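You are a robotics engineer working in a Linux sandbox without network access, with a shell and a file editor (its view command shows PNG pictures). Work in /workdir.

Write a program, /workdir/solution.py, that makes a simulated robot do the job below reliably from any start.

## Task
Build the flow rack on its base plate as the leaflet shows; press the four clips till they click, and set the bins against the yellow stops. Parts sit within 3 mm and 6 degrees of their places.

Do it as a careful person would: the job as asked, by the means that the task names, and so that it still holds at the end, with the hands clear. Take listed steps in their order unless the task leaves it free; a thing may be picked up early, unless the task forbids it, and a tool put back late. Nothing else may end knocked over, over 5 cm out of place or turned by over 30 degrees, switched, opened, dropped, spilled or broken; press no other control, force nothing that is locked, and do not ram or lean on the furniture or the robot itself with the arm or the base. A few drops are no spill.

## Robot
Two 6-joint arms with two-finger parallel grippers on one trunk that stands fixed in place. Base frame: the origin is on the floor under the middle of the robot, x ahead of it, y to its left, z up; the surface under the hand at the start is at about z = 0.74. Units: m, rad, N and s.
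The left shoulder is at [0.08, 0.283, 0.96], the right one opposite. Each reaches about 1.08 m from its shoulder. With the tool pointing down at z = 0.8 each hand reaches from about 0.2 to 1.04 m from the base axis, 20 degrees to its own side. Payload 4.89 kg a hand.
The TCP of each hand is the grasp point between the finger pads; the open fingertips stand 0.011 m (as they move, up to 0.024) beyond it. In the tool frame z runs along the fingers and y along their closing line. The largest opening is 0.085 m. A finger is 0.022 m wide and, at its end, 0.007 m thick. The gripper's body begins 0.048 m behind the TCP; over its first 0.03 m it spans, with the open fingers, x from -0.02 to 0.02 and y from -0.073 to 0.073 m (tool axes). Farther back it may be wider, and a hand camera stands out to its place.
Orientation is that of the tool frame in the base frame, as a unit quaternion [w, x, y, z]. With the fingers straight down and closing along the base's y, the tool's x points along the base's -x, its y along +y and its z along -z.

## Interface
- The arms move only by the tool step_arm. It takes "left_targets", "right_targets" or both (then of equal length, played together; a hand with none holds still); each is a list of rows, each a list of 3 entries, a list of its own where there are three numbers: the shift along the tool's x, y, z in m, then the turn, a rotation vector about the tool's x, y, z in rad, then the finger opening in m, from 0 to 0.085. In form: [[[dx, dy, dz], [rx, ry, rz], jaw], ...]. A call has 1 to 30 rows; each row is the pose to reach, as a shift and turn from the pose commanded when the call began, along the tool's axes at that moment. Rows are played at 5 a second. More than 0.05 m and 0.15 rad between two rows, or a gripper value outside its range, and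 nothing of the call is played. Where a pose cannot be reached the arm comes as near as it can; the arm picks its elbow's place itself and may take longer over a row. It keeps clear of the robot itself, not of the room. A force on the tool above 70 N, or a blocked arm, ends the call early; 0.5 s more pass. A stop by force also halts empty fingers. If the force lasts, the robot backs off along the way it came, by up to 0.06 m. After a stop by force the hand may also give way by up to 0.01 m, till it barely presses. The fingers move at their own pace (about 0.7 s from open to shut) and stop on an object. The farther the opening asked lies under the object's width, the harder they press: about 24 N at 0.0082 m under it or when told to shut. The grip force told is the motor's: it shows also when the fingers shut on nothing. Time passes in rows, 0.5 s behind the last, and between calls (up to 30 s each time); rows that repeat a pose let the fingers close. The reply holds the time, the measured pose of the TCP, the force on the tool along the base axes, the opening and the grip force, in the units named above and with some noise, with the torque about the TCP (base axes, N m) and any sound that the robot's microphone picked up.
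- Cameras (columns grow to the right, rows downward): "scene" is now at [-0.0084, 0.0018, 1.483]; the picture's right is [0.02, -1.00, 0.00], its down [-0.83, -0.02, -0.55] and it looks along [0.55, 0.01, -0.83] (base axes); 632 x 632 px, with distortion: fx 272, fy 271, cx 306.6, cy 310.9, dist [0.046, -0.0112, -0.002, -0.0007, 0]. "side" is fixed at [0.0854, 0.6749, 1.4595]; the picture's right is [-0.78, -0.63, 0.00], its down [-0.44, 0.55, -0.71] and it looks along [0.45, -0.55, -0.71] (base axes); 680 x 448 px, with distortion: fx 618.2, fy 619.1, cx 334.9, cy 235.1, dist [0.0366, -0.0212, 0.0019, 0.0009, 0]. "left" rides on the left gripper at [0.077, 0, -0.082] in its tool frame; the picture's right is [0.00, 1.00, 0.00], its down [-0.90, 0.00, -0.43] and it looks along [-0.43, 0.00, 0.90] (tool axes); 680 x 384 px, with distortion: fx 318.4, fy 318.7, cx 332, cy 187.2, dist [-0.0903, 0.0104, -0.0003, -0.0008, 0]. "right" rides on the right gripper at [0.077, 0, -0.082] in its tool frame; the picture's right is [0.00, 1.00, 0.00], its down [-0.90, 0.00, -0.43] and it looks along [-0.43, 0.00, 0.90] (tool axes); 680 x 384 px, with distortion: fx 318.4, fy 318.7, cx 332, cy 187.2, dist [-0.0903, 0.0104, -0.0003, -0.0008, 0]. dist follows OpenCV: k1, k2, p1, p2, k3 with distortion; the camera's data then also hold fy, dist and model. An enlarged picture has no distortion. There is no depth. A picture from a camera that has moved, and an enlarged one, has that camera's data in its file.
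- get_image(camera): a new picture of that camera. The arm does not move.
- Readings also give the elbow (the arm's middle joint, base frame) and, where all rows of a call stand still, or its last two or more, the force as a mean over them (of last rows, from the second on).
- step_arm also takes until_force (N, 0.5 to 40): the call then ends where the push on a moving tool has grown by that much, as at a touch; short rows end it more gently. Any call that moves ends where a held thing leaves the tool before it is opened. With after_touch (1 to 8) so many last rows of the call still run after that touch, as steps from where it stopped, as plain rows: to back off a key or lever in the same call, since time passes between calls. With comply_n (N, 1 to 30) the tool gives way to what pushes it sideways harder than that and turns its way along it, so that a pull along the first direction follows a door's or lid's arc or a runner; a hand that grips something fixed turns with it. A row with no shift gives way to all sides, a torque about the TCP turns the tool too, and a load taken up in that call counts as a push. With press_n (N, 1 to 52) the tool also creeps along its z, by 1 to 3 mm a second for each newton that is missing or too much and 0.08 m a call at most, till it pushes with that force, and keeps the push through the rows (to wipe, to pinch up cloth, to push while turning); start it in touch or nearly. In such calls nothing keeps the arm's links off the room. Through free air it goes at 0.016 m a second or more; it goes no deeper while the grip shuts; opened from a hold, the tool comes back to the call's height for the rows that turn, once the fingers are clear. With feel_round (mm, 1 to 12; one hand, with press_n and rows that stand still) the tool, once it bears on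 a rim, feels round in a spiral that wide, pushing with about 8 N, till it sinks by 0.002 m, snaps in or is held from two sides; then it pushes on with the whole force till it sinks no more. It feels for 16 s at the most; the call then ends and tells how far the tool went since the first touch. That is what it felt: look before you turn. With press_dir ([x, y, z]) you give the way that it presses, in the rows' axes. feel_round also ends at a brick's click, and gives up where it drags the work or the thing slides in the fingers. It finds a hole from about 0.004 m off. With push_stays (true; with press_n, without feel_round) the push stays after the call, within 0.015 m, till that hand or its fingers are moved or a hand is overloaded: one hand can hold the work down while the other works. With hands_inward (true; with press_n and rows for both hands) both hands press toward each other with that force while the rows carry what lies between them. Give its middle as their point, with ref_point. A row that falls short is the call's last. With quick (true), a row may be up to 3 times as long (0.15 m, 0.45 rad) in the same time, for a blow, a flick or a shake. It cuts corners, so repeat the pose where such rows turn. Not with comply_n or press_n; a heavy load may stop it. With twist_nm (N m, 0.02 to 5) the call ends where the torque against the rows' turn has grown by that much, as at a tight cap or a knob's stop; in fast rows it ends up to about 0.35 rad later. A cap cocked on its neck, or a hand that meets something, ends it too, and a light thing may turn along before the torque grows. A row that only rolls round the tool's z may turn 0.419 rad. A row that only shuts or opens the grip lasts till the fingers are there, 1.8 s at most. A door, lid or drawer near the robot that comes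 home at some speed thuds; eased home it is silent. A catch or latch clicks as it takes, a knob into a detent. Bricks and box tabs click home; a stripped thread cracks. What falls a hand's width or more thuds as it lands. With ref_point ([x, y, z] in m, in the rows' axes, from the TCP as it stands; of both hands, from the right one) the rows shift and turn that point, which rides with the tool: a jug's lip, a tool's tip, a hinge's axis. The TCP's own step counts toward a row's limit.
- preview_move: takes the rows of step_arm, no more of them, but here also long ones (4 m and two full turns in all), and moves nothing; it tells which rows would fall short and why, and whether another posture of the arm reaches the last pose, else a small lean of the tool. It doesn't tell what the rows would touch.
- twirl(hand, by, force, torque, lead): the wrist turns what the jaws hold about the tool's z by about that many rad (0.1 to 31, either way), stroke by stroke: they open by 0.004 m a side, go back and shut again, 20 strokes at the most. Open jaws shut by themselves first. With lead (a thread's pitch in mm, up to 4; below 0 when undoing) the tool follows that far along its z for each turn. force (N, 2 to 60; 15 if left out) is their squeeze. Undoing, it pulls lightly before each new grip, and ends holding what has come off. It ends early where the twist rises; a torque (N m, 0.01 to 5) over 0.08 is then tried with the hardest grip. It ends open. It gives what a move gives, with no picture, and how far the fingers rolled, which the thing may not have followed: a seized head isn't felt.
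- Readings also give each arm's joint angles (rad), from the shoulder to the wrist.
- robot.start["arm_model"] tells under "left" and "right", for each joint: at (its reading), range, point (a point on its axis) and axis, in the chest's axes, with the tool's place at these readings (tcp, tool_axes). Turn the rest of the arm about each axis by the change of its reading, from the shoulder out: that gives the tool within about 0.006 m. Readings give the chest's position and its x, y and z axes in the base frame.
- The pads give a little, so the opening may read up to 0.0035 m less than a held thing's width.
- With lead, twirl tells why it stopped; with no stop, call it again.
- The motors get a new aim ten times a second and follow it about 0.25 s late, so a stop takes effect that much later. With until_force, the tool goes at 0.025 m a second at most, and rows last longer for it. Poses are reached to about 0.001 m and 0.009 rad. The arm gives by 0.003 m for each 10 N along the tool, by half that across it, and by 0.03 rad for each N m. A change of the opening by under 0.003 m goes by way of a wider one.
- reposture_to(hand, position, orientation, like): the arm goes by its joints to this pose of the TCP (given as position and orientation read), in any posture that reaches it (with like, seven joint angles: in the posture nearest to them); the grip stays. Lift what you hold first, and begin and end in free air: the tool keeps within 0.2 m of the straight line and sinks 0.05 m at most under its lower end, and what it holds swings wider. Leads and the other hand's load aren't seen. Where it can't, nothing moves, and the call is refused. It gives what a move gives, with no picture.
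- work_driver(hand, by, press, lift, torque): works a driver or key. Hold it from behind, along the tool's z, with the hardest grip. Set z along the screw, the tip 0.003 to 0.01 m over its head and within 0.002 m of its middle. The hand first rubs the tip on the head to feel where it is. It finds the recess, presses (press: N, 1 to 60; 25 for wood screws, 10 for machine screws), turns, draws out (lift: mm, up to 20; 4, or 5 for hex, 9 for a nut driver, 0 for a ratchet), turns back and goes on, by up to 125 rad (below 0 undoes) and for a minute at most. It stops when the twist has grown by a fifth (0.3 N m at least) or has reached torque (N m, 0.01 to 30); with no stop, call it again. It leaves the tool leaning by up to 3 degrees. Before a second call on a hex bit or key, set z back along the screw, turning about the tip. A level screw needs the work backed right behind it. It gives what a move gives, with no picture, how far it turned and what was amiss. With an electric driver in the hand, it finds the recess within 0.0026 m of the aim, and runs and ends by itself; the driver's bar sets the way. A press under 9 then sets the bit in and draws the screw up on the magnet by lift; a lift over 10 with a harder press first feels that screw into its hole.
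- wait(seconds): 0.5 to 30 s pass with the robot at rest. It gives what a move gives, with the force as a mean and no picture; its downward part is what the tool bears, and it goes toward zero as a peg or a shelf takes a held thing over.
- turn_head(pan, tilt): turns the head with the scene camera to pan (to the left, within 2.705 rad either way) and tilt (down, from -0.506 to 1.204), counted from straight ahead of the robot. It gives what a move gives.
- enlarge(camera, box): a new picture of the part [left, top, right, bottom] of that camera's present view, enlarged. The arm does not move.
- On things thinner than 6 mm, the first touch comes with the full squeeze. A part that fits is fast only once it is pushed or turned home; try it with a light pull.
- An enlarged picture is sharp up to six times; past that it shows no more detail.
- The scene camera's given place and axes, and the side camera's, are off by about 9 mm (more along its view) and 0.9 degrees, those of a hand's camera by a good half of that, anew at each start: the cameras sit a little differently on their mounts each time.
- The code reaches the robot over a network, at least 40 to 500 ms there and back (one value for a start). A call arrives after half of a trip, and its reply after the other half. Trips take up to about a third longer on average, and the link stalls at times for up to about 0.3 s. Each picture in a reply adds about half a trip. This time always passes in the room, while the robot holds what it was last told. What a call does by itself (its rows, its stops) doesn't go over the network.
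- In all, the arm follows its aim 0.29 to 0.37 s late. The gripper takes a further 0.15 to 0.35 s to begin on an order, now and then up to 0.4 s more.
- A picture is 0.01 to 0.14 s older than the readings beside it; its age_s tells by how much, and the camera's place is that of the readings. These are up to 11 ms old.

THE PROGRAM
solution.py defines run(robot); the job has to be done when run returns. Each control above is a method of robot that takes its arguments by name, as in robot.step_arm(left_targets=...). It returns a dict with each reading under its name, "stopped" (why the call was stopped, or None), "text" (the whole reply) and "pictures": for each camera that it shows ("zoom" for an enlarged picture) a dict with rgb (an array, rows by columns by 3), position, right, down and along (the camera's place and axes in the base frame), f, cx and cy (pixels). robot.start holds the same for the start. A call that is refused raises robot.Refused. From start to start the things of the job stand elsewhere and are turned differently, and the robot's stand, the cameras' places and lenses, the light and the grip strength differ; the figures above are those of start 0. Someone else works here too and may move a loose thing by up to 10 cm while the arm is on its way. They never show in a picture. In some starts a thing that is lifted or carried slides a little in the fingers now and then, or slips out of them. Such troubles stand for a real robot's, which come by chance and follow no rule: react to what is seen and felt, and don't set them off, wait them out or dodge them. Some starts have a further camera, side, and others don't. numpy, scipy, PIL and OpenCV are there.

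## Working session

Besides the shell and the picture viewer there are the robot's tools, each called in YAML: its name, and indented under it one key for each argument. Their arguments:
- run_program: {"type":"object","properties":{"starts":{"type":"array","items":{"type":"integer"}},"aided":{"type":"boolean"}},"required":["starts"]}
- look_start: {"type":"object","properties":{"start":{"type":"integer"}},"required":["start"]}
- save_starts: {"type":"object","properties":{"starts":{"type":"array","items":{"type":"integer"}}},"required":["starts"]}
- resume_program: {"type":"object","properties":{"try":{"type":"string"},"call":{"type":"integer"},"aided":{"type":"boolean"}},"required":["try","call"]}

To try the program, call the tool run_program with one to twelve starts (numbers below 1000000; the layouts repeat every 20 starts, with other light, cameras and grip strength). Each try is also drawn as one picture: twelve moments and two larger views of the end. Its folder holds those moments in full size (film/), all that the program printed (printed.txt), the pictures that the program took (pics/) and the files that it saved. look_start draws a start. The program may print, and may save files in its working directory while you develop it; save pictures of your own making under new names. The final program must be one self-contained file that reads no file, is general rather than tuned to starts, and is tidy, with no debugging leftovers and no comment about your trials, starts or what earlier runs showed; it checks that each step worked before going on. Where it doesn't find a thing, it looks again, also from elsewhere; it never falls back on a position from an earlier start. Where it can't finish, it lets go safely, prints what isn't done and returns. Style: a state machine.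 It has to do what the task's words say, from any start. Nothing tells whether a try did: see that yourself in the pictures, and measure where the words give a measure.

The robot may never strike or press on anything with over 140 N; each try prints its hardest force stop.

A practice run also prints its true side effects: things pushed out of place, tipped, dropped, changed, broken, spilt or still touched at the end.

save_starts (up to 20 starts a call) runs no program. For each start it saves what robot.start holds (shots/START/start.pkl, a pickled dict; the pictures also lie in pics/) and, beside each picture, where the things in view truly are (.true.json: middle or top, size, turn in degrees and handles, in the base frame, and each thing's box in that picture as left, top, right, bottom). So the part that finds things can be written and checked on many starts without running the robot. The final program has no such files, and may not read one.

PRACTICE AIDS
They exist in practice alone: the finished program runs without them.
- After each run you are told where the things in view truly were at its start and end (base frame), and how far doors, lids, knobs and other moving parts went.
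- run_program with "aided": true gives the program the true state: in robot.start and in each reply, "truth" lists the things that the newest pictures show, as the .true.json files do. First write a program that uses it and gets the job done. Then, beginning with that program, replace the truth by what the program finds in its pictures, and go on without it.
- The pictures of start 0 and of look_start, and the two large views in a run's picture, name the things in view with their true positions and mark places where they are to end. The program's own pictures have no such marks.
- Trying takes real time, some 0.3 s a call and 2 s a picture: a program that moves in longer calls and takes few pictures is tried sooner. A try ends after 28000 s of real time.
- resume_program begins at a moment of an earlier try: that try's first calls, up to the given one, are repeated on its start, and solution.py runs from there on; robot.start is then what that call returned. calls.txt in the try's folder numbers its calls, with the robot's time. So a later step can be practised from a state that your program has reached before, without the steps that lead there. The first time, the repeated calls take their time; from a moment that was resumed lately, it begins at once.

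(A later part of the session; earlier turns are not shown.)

```bash
cd /workdir && sed -e "s/{'stopped': None, 't': [0-9.]*}//" -e 's/  */ /g' runs/007_start0/log.txt | cut -c1-900 | head -52; echo ...;  sed -e "s/{'stopped': None, 't': [0-9.]*}//" -e 's/  */ /g' runs/007_start0/log.txt | grep -v "^left\|^right\|^chest\|^head" | tail -42 | cut -c1-260; grep -i "sound\|click" runs/007_start0/log.txt | cut -c1-300
```

```text
{'stopped': None, 'text': 'right hand would fall short: row 2, 3 (row 2: joint 3 at its end (1 is at the shoulder); short by 0.006 m and 0.0 rad; no clear posture reaches the last pose from here)', 'right hand would fall short': 'row 2, 3 (row 2: joint 3 at its end (1 is at the shoulder); short by 0.006 m and 0.0 rad; no clear posture reaches the last pose from here)', 'pictures': {}}
{'stopped': None, 'text': 'every row is in reach', 'every row is in reach': '', 'pictures': {}}
{'stopped': None, 'text': 'right hand would fall short: row 2 (row 2: joint 6 at its end (1 is at the shoulder); short by 0.002 m and 1.012 rad; another posture of the arm reaches the last pose)', 'right hand would fall short': 'row 2 (row 2: joint 6 at its end (1 is at the shoulder); short by 0.002 m and 1.012 rad; another posture of the arm reaches the last pose)', 'pictures': {}}
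{'stopped': None, 'text': "right hand would fall short: row 2 (row 2: the arm would meet the robot's body; short by 0.099 m and 0.0 rad; no clear posture reaches the last pose from here; it does with the tool turned by [0.0, 0.524, 0.0] rad about the base axes)", 'right hand would fall short': "row 2 (row 2: the arm would meet the robot's body; short by 0.099 m and 0.0 rad; no clear posture reaches the last pose from here; it does with the tool turned by [0.0, 0.524, 0.0] rad about the base axes)", 'pictures': {}}
arrive cmd [-164. -160. 138.] meas [-163.6 -159.2 138.5] rot [ 0. -0. 0.] F [0.1, -1.2, -0.7] T [0.01, 0.02, 0.0] w 0.045 0.1 
corrected cmd [-164. -160. 138.] meas [-163.6 -160.4 137.6] rot [0. 0. 0.] F [1.0, 0.5, 0.2] T [0.02, -0.03, -0.01] w 0.045 0.1 
down cmd [-164. -160. 88.] meas [-164.8 -160.3 87.2] rot [0. 0. 0.] F [-1.3, 0.4, -0.2] T [-0.01, -0.04, -0.02] w 0.045 0.0 
grip cmd [-164. -160. 88.] meas [-164.8 -160.4 87.4] rot [0. 0. 0.] F [0.3, -0.1, 0.3] T [-0.04, -0.02, -0.03] w 0.0279 23.9 
lifted cmd [-164. -160. 240.] meas [-164.4 -160.9 237.8] rot [-4. 4. 0.] F [0.2, 0.4, -0.3] T [0.01, 0.01, 0.0] w 0.0279 23.7 
arrive cmd [ 65. 85. 126.] meas [ 65. 85.4 126.1] rot [-2. -2. 0.] F [-0.2, 0.1, -1.0] T [0.03, 0.02, 0.0] w 0.0279 23.6 
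corrected cmd [ 65. 85. 126.] meas [ 65. 85.3 126.2] rot [-2. -2. -0.] F [0.1, -0.5, -0.8] T [0.01, 0.01, -0.03] w 0.0279 23.7 
seat 26 cmd [ 65. 85. 122.] meas [ 64.9 84.8 122.4] rot [-2. -2. -0.] F [0.3, -0.1, 0.0] T [0.03, 0.01, 0.0] w 0.0279 23.9 
seat 22 cmd [ 65. 85. 118.] meas [ 65.3 83.9 118. ] rot [-2. -2. -0.] F [-0.6, -0.6, -1.2] T [-0.01, -0.01, -0.03] w 0.0279 23.9 
seat 18 cmd [ 65. 85. 114.] meas [ 65. 84.5 114.7] rot [-2. 6. -2.] F [-0.9, 2.9, 0.0] T [0.21, 0.12, 0.02] w 0.0279 23.8 
seat 14 cmd [ 65. 85. 110.] meas [ 64.7 84.5 110.7] rot [-2. 2. 0.] F [-0.5, 2.1, 0.4] T [0.21, 0.07, 0.03] w 0.0279 24.0 
seat 10 cmd [ 65. 85. 106.] meas [ 64.6 84.4 106.3] rot [-2. 2. 0.] F [0.0, 2.8, 0.6] T [0.24, 0.03, 0.0] w 0.0279 23.8 
seat 6 cmd [ 65. 85. 102.] meas [ 64.6 84.5 102.9] rot [ 0. 2. -0.] F [-0.5, 3.1, -0.1] T [0.23, 0.07, 0.01] w 0.0279 24.2 
seat 2 cmd [65. 85. 98.] meas [65. 84.5 98.8] rot [ 0. 6. -2.] F [-1.9, 2.7, 0.7] T [0.21, 0.13, -0.03] w 0.0279 24.2 
seat 0 cmd [65. 85. 96.] meas [65. 84.5 96.7] rot [ 0. 2. -0.] F [-1.3, 3.1, 0.7] T [0.12, 0.05, -0.02] w 0.0279 23.8 
seat -2 cmd [65. 85. 94.] meas [64.7 84.8 95.6] rot [ 4. 0. -0.] F [-0.9, 1.2, 3.1] T [0.1, 0.02, 0.01] w 0.0279 24.2 
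seat -4 cmd [65. 85. 92.] meas [64.6 84.6 95.5] rot [ 2. 0. -0.] F [-0.7, 2.5, 6.8] T [0.07, 0.03, 0.04] w 0.0279 23.6 
seat -6 cmd [64.9 84.7 95.5] meas [64.9 84.7 95.5] rot [0. 0. 0.] F [-2.9, 0.7, 10.7] T [0.07, 0.15, 0.02] w 0.0279 24.0 
seat -8 cmd [65. 85. 88.] meas [65.6 85. 92.2] rot [ 0. -6. 2.] F [-2.3, 0.6, 18.2] T [0.0, 0.0, 0.0] w 0.0279 23.5 
t: 48.2
left_position: [0.3001, 0.679, 1.1302]
left_orientation: [-0.001, -0.436, 0.9, 0.002]
left_ft_force: [0.1, -0.3, 0.3]
left_mean force: [-0.03, 0.07, -0.05]
left_ft_torque: [0.01, 0.01, 0.01]
left_grip_width: 0.0852
left_gripper_force: 0.1
left_joint angles: [-1.21, -0.396, 0.0, 1.916, 1.52, 1.574, -0.307]
left_elbow: [0.0106, 0.2648, 1.3516]
right_position: [0.6116, 0.145, 0.8322]
right_orientation: [0.002, 0.0, 1.0, -0.001]
right_ft_force: [-2.3, 0.6, 18.2]
right_mean force: [-2.94, -0.09, 18.43]
right_ft_torque: [0.0, 0.0, 0.0]
right_grip_width: 0.0279
right_gripper_force: 23.5
right_joint angles: [0.628, 0.859, 0.0, 1.141, 2.004, 1.574, 0.627]
right_elbow: [0.3153, -0.2232, 1.236]
right joints allow a turn about the tool's z of: [2.443, -3.665]
chest position: [-0.0005, -0.0002, 0.9599]
chest axes: [[1.0, 0.0, 0.0004], [0.0, 1.0, 0.0001], [-0.0004, -0.0001, 1.0]]
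head pan, tilt: [0.024, 0.986]
pull 0 cmd [65. 85. 96.] meas [65.6 84.7 92.4] rot [-2. -4. 2.] F [-0.1, 2.3, 2.9] T [0.15, -0.04, 0.01] w 0.0279 23.6 
pull 2 cmd [65. 85. 98.] meas [65.6 84.9 93.3] rot [ 2. -2. 2.] F [-0.3, 1.1, -1.1] T [0.09, -0.03, 0.01] w 0.0279 24.0 
pull 0 cmd [65. 85. 96.] meas [65.9 84.6 92.5] rot [-2. -2. 2.] F [-0.1, 2.1, 3.3] T [0.17, 0.0, -0.04] w 0.0279 23.6 
open cmd [65. 85. 96.] meas [65.9 84.6 92.5] rot [-2. -2. 2.] F [-0.1, -0.4, -0.5] T [0.01, 0.02, 0.0] w 0.0451 0.0 
up cmd [ 65. 85. 146.] meas [ 65.4 84.4 141.6] rot [-4. -2. 2.] F [0.7, 0.3, -0.4] T [0.0, -0.01, -0.01] w 0.0451 0.0 
arrive cmd [-198. -287. 138.] meas [-198.3 -286.3 138.6] rot [6. 2. 0.] F [-0.3, -0.4, 0.0] T [0.0, 0.03, 0.0] w 0.0445 0.0 
...
t: 244.3
pull 0 cmd [ 65. 0. 133.] meas [ 65.3 0.1 134. ] rot [ 3. -0. -0.] F [-0.2, 0.1, 0.2] T [0.01, 0.0, 0.01] w 0.0001 18.4 
pull 2 cmd [ 65. 0. 135.] meas [ 65.3 0.2 136.2] rot [ 3. -0. -0.] F [-0.4, -0.4, 0.4] T [0.01, 0.03, -0.02] w 0.0001 18.9 
pull 0 cmd [ 65. 0. 133.] meas [ 65.1 0.2 134. ] rot [ 3. -0. -0.] F [0.5, 0.7, -0.1] T [-0.05, 0.0, 0.0] w 0.0001 18.1 
open cmd [ 65. 0. 133.] meas [ 65. 0.4 134.1] rot [ 3. -6. -0.] F [0.2, -0.4, 0.1] T [0.0, 0.02, -0.01] w 0.0456 0.1 
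up cmd [ 65. 0. 183.] meas [ 65. 0.4 183.3] rot [ 3. -6. -0.] F [0.6, 0.6, -0.4] T [-0.02, -0.01, -0.01] w 0.0456 0.1 
arrive cmd [-145. 63. 78.] meas [-145.5 63.1 78.9] rot [-3. -3. 4.] F [-0.1, 0.8, 0.3] T [0.03, 0.01, 0.01] w 0.0557 0.1 
corrected cmd [-145. 63. 78.] meas [-144.4 63.4 77.9] rot [-3. 6. -4.] F [0.2, -0.2, 0.3] T [0.01, 0.04, -0.01] w 0.0557 0.1 
down cmd [-145. 63. 28.] meas [-143.7 62.5 27.8] rot [-3. 6. -4.] F [-0.3, -0.5, 1.1] T [0.04, -0.03, 0.0] w 0.0557 0.1 
grip cmd [-145. 63. 28.] meas [-142.9 63.2 29.9] rot [ 7. 2. -1.] F [2.3, -0.5, 4.6] T [0.04, -0.18, -0.01] w 0.043 24.2 
lifted cmd [-145. 63. 240.] meas [-143.9 62.4 239.7] rot [-2. 4. -1.] F [0.0, 0.6, -0.7] T [-0.03, 0.0, 0.04] w 0.043 23.7 
arrive cmd [ 65. 85. 167.] meas [ 63.7 84.8 167.9] rot [ 1. -4. 1.] F [-0.1, 1.0, -0.1] T [0.01, -0.01, 0.03] w 0.043 23.5 
corrected cmd [ 65. 85. 167.] meas [ 64.9 84.8 166.7] rot [ 1. -4. 1.] F [1.0, 0.2, -0.1] T [0.0, 0.02, 0.01] w 0.043 23.7 
seat 22 cmd [ 65. 85. 163.] meas [ 64.9 84.7 162.4] rot [ 1. -4. 3.] F [-0.6, 0.8, 0.3] T [0.02, 0.03, 0.01] w 0.043 24.1 
seat 18 cmd [ 65. 85. 159.] meas [ 64.9 84.9 158. ] rot [ 1. -4. 1.] F [0.9, -0.5, 0.2] T [0.0, 0.02, 0.01] w 0.043 23.8 
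seat 14 cmd [ 65. 85. 155.] meas [ 65.1 85. 154.7] rot [ 1. -4. 3.] F [0.2, -0.3, -0.3] T [-0.01, 0.02, -0.02] w 0.043 23.4 
seat 10 cmd [ 65. 85. 151.] meas [ 65.1 85.1 150.3] rot [ 1. -4. 1.] F [0.5, 0.2, 0.0] T [0.02, 0.0, 0.0] w 0.043 24.1 
seat 6 cmd [ 65. 85. 147.] meas [ 65.1 85. 146. ] rot [ 1. -4. 1.] F [0.3, 0.7, -0.4] T [0.02, 0.0, -0.01] w 0.043 23.5 
seat 2 cmd [ 65. 85. 143.] meas [ 65.4 85.1 143.9] rot [ 3. -6. 1.] F [0.9, 0.6, 4.5] T [-0.01, 0.0, 0.03] w 0.043 23.9 
seat 0 cmd [ 65. 85. 141.] meas [ 65.6 85.1 142.7] rot [ 3. -3. 3.] F [-1.0, 0.0, 5.5] T [-0.05, 0.0, -0.02] w 0.043 23.8 {'stopped': None, 't': 285.9, 'heard': 'snap'}
seat -2 cmd [ 65. 85. 139.] meas [ 65.8 85.3 142.6] rot [ 3. -3. 3.] F [-0.9, -1.2, 9.8] T [-0.1, 0.07, 0.01] w 0.043 22.8 
seat -4 cmd [ 66. 85.3 142.6] meas [ 66. 85.3 142.6] rot [0. 0. 0.] F [-1.4, -1.0, 11.7] T [-0.12, 0.07, 0.01] w 0.043 23.6 
seat -6 cmd [ 65. 85. 135.] meas [ 65.7 86.1 138.8] rot [0. 0. 0.] F [0.2, -1.0, 19.8] T [0.03, 0.04, 0.02] w 0.043 23.8 
seat -8 cmd [ 65. 85. 133.] meas [ 65.7 86. 137.4] rot [0. 0. 0.] F [-0.8, -0.5, 20.0] T [0.05, 0.07, -0.02] w 0.043 23.6 
t: 293.0
pull 0 cmd [ 65. 85. 141.] meas [ 65.2 85.5 137.7] rot [-1. 1. -0.] F [0.0, 0.4, 6.3] T [0.03, 0.01, -0.02] w 0.043 23.2 
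pull 2 cmd [ 65.1 84.8 137.8] meas [ 65.1 84.8 137.8] rot [0. 0. 0.] F [-0.2, 1.1, 2.9] T [0.09, -0.03, -0.01] w 0.043 23.3 
pull 0 cmd [ 65. 85. 141.] meas [ 65.1 85. 139.5] rot [-1. 4. -1.] F [-1.0, -0.6, -0.6] T [0.01, 0.01, 0.02] w 0.043 23.6 
open cmd [ 65. 85. 141.] meas [ 65.1 85. 139.5] rot [-1. 4. -1.] F [0.1, -0.6, 0.1] T [-0.02, 0.01, 0.04] w 0.0557 0.1 
up cmd [ 65. 85. 191.] meas [ 65.1 84.6 190.2] rot [-1. 4. -1.] F [1.0, -0.1, -0.8] T [-0.02, -0.04, -0.02] w 0.0557 0.0 
press 10 cmd [ 65. 85. 172.2] meas [ 64.7 84.9 171.2] rot [-3. 6. -1.] F [0.1, 0.4, 0.2] T [-0.02, 0.01, 0.01] w 0.0 18.9 
press 8 cmd [ 65. 85. 170.2] meas [ 65. 84.9 169.2] rot [-3. 6. -1.] F [0.1, -0.8, 0.8] T [0.02, 0.01, -0.01] w 0.0 18.6 
press 6 cmd [ 65. 85. 168.2] meas [ 64.9 84.8 167.3] rot [-3. 6. -1.] F [-0.2, 0.2, 0.0] T [-0.01, -0.01, 0.02] w 0.0 18.4 
press 4 cmd [ 65. 85. 166.2] meas [ 64.7 85. 165.3] rot [-3. 6. -1.] F [0.0, 0.4, 1.0] T [0.01, -0.02, 0.0] w 0.0 18.4 
press 2 cmd [ 65. 85. 164.2] meas [ 64.7 84.9 163.1] rot [-3. 6. -1.] F [-0.7, -0.5, -0.5] T [0.0, -0.02, 0.01] w 0.0 18.0 
press 0 cmd [ 65. 85. 162.2] meas [ 64.7 85. 162. ] rot [-3. 3. -1.] F [0.1, 0.4, 2.4] T [0.02, 0.01, -0.01] w 0.0 14.5 
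press -2 cmd [ 65. 85. 160.2] meas [ 64.9 85.2 161.8] rot [-1. 4. -1.] F [-0.8, -0.7, 6.6] T [-0.02, 0.02, -0.01] w 0.0 14.3 
press -4 cmd [ 65. 85. 158.2] meas [ 65.2 85.5 161.6] rot [ 0. 3. -1.] F [-0.4, -0.6, 9.9] T [0.0, 0.02, 0.01] w 0.0 14.1 
press -6 cmd [ 64.7 85.4 161.5] meas [ 64.7 85.4 161.5] rot [0. 0. 0.] F [0.0, 0.4, 13.4] T [-0.01, -0.01, -0.01] w 0.0 14.3 
press -8 cmd [ 65.4 85.5 161.1] meas [ 65.4 85.5 161.1] rot [0. 0. 0.] F [-1.2, -1.3, 24.6] T [-0.08, 0.0, -0.01] w 0.0 13.9 
press -10 cmd [ 65.6 85.7 160.8] meas [ 65.6 85.7 160.8] rot [0. 0. 0.] F [-2.0, -1.8, 40.6] T [-0.12, 0.01, -0.03] w 0.0 14.3 
press -12 cmd [ 65.7 85.7 160.6] meas [ 65.7 85.7 160.6] rot [0. 0. 0.] F [-1.3, -2.2, 58.8] T [-0.19, 0.01, -0.04] w 0.0 14.1 
```

```bash
cd /workdir && sed -e "s/{'stopped': None, 't': [0-9.]*}//" -e 's/  */ /g' runs/007_start0/log.txt | grep -v "^left\|^right\|^chest\|^head" | sed -n '29,36p;50,76p' | cut -c1-330; grep -i "heard" runs/007_start0/log.txt | cut -c1-300; sed -n 1,30p runs/007_start0/calls.txt | cut -c1-150
```

```text
up cmd [ 65. 85. 146.] meas [ 65.4 84.4 141.6] rot [-4. -2. 2.] F [0.7, 0.3, -0.4] T [0.0, -0.01, -0.01] w 0.0451 0.0 
arrive cmd [-198. -287. 138.] meas [-198.3 -286.3 138.6] rot [6. 2. 0.] F [-0.3, -0.4, 0.0] T [0.0, 0.03, 0.0] w 0.0445 0.0 
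corrected cmd [-198. -287. 138.] meas [-197.5 -287.2 137.5] rot [ 6. 0. -0.] F [-0.4, 0.6, -0.4] T [-0.05, -0.01, -0.01] w 0.0455 0.1 
down cmd [-198. -287. 88.] meas [-197.2 -287.1 87.9] rot [ 6. 2. -0.] F [-0.3, 0.9, 0.3] T [0.04, 0.0, 0.02] w 0.0447 0.0 
grip cmd [-198. -287. 88.] meas [-197.1 -287. 88. ] rot [ 6. 0. -0.] F [0.1, 0.9, -0.5] T [0.01, 0.04, 0.01] w 0.0278 23.7 
lifted cmd [-198.1 -287.1 240.2] meas [-198.1 -287.1 240.2] rot [0. 0. 0.] F [-0.6, 0.2, 0.9] T [0.02, -0.02, 0.04] w 0.0 19.6 {'stopped': 'stopped in row 4 (right hand): the held thing left the tool; the commanded pose is now the measured one', 't': 73.2, 'stopped in row 4 (right hand)': 'the held thing left the tool; the comma
arrive cmd [ 65. -85. 126.] meas [ 65.1 -84.8 126.9] rot [0. 0. 0.] F [-0.2, -0.3, 1.1] T [0.05, 0.01, 0.04] w 0.0 19.2 
corrected cmd [ 65. -85. 126.] meas [ 65. -84.8 125.3] rot [0. 0. 0.] F [0.0, -0.4, 0.1] T [0.0, 0.01, -0.03] w 0.0 18.8 
pull 0 cmd [ 65. -85. 96.] meas [ 65.5 -85.5 94.4] rot [0. 0. 0.] F [-0.4, 0.5, 0.2] T [0.04, 0.01, 0.0] w 0.0 18.9 
pull 2 cmd [ 65. -85. 98.] meas [ 65.4 -85.6 96.2] rot [0. 0. 0.] F [-0.2, -0.2, -0.4] T [0.0, -0.02, -0.02] w 0.0 18.5 
pull 0 cmd [ 65. -85. 96.] meas [ 65.4 -85.3 94. ] rot [0. 0. 0.] F [-0.2, 1.1, -0.4] T [-0.01, -0.01, 0.05] w 0.0 19.9 
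open cmd [ 65. -85. 96.] meas [ 65.4 -85.3 94.1] rot [-2. 0. 0.] F [-0.8, 0.4, 0.5] T [-0.01, 0.01, 0.02] w 0.0457 0.2 
up cmd [ 65. -85. 146.] meas [ 65.6 -85.3 144.4] rot [-2. -4. 0.] F [-0.5, -0.1, 0.9] T [0.05, 0.05, 0.03] w 0.0457 0.0 
arrive cmd [-243. -79. 104.] meas [-243.9 -78.5 104.1] rot [-2. 6. -2.] F [0.4, -0.9, 1.2] T [-0.02, 0.01, 0.01] w 0.0503 0.1 
corrected cmd [-243. -79. 104.] meas [-242.8 -79.7 104.4] rot [-2. 6. 6.] F [-0.4, 0.6, 0.3] T [0.03, -0.01, 0.01] w 0.0503 0.2 
down cmd [-243. -79. 54.] meas [-242.8 -79.3 53.7] rot [-2. 6. 6.] F [0.3, 1.0, 0.3] T [0.01, 0.02, 0.01] w 0.0503 0.1 
grip cmd [-243. -79. 54.] meas [-242.8 -79.3 53.9] rot [-3. 3. 6.] F [-0.6, 0.6, 1.1] T [0.0, -0.01, -0.05] w 0.0362 23.8 
lifted cmd [-243. -79. 240.] meas [-242.4 -79.5 241. ] rot [-2. 6. 6.] F [0.3, 0.0, -0.4] T [0.0, 0.0, -0.05] w 0.0362 23.7 
arrive cmd [ 65. 85. 163.] meas [ 64.9 85.1 164.2] rot [ 1. -7. 6.] F [0.6, -0.1, 0.4] T [0.01, 0.0, 0.01] w 0.0362 24.1 
corrected cmd [ 65. 85. 163.] meas [ 64.8 85.4 162.4] rot [ 1. 1. -3.] F [-0.2, 0.7, 0.1] T [0.0, 0.0, -0.01] w 0.0362 23.6 
seat 22 cmd [ 65. 85. 159.] meas [ 64.9 85.3 159. ] rot [ 1. 1. -3.] F [-0.8, -0.8, 0.0] T [-0.01, 0.02, 0.0] w 0.0362 23.7 
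seat 18 cmd [ 65. 85. 155.] meas [ 64.8 85.2 154.9] rot [ 1. 1. -3.] F [0.1, -1.1, -1.1] T [-0.01, 0.01, -0.02] w 0.0362 24.0 
seat 14 cmd [ 65. 85. 151.] meas [ 65.1 85.2 151.3] rot [ 1. 1. -3.] F [-0.5, -0.2, -0.7] T [0.01, -0.03, 0.03] w 0.0362 24.0 
seat 10 cmd [ 65. 85. 147.] meas [ 65. 85.2 147.2] rot [ 1. 1. -3.] F [-0.1, -0.1, -0.4] T [-0.01, 0.03, 0.02] w 0.0362 23.9 
seat 6 cmd [ 65. 85. 143.] meas [ 64.9 85.4 143. ] rot [ 1. 1. -3.] F [-0.1, 0.1, -0.9] T [-0.02, -0.05, 0.01] w 0.0362 23.7 
seat 2 cmd [ 65. 85. 139.] meas [ 64.9 85.3 138.9] rot [ 1. 1. -3.] F [-0.5, 0.4, -1.1] T [-0.02, 0.01, 0.02] w 0.0362 24.1 
seat 0 cmd [ 65. 85. 137.] meas [ 64.8 85.2 137.1] rot [ 1. 1. -3.] F [-0.1, 0.8, -0.8] T [-0.02, 0.03, -0.01] w 0.0362 23.6 
seat -2 cmd [ 65. 85. 135.] meas [ 64.8 85.1 136.9] rot [ 1. 4. -3.] F [-0.4, -1.3, 3.7] T [-0.06, 0.03, 0.02] w 0.0362 23.5 
seat -4 cmd [ 65. 85. 133.] meas [ 64.9 85. 136.7] rot [ 1. 4. -3.] F [-0.9, -0.9, 7.2] T [-0.11, 0.1, 0.0] w 0.0362 24.0 
seat -6 cmd [ 65. 85.1 136.6] meas [ 65. 85.1 136.6] rot [0. 0. 0.] F [-1.8, -1.6, 9.5] T [-0.09, 0.12, -0.01] w 0.0362 23.5 
seat -8 cmd [ 65.4 85.2 136.1] meas [ 65.4 85.2 136.1] rot [0. 0. 0.] F [-1.4, -0.5, 23.4] T [-0.07, 0.09, 0.02] w 0.0362 24.0 
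t: 150.2
pull 0 cmd [ 65. 85. 137.] meas [ 65.5 85.2 136.1] rot [0. 0. 0.] F [-0.8, -1.6, 22.6] T [-0.08, 0.1, 0.0] w 0.0362 23.3 
pull 2 cmd [ 65. 85. 139.] meas [ 65.5 85.1 136.2] rot [-3. -0. 0.] F [-1.6, -0.1, 18.4] T [-0.05, 0.04, 0.04] w 0.0362 23.8 
pull 0 cmd [ 65. 85. 137.] meas [ 65.6 85.6 136.1] rot [-1. 1. -0.] F [-1.5, -2.3, 21.8] T [-0.13, 0.09, 0.04] w 0.0362 24.5 
seat 0 cmd [ 65.  85. 141.] meas [ 65.6  85.1 142.7] rot [ 3. -3.  3.] F [-1.0, 0.0, 5.5] T [-0.05, 0.0, -0.02] w 0.043 23.8 {'stopped': None, 't': 285.9, 'heard': 'snap'}
1 1.2 s step_arm
2 4.6 s step_arm
3 5.0 s preview_move
4 5.3 s preview_move
5 5.8 s preview_move
6 6.2 s preview_move
7 7.5 s step_arm
8 10.2 s step_arm
9 12.1 s step_arm
10 13.7 s step_arm
11 16.9 s step_arm
12 18.6 s step_arm
13 20.4 s step_arm
14 23.1 s step_arm
15 25.1 s step_arm
16 26.6 s step_arm
17 28.4 s step_arm
18 30.2 s step_arm
19 32.1 s step_arm
20 33.8 s step_arm
21 35.5 s step_arm
22 37.4 s step_arm
23 39.2 s step_arm
24 41.0 s step_arm
25 42.9 s step_arm
26 44.7 s step_arm
27 46.4 s step_arm
28 48.2 s step_arm
29 50.0 s step_arm
30 51.8 s step_arm
```

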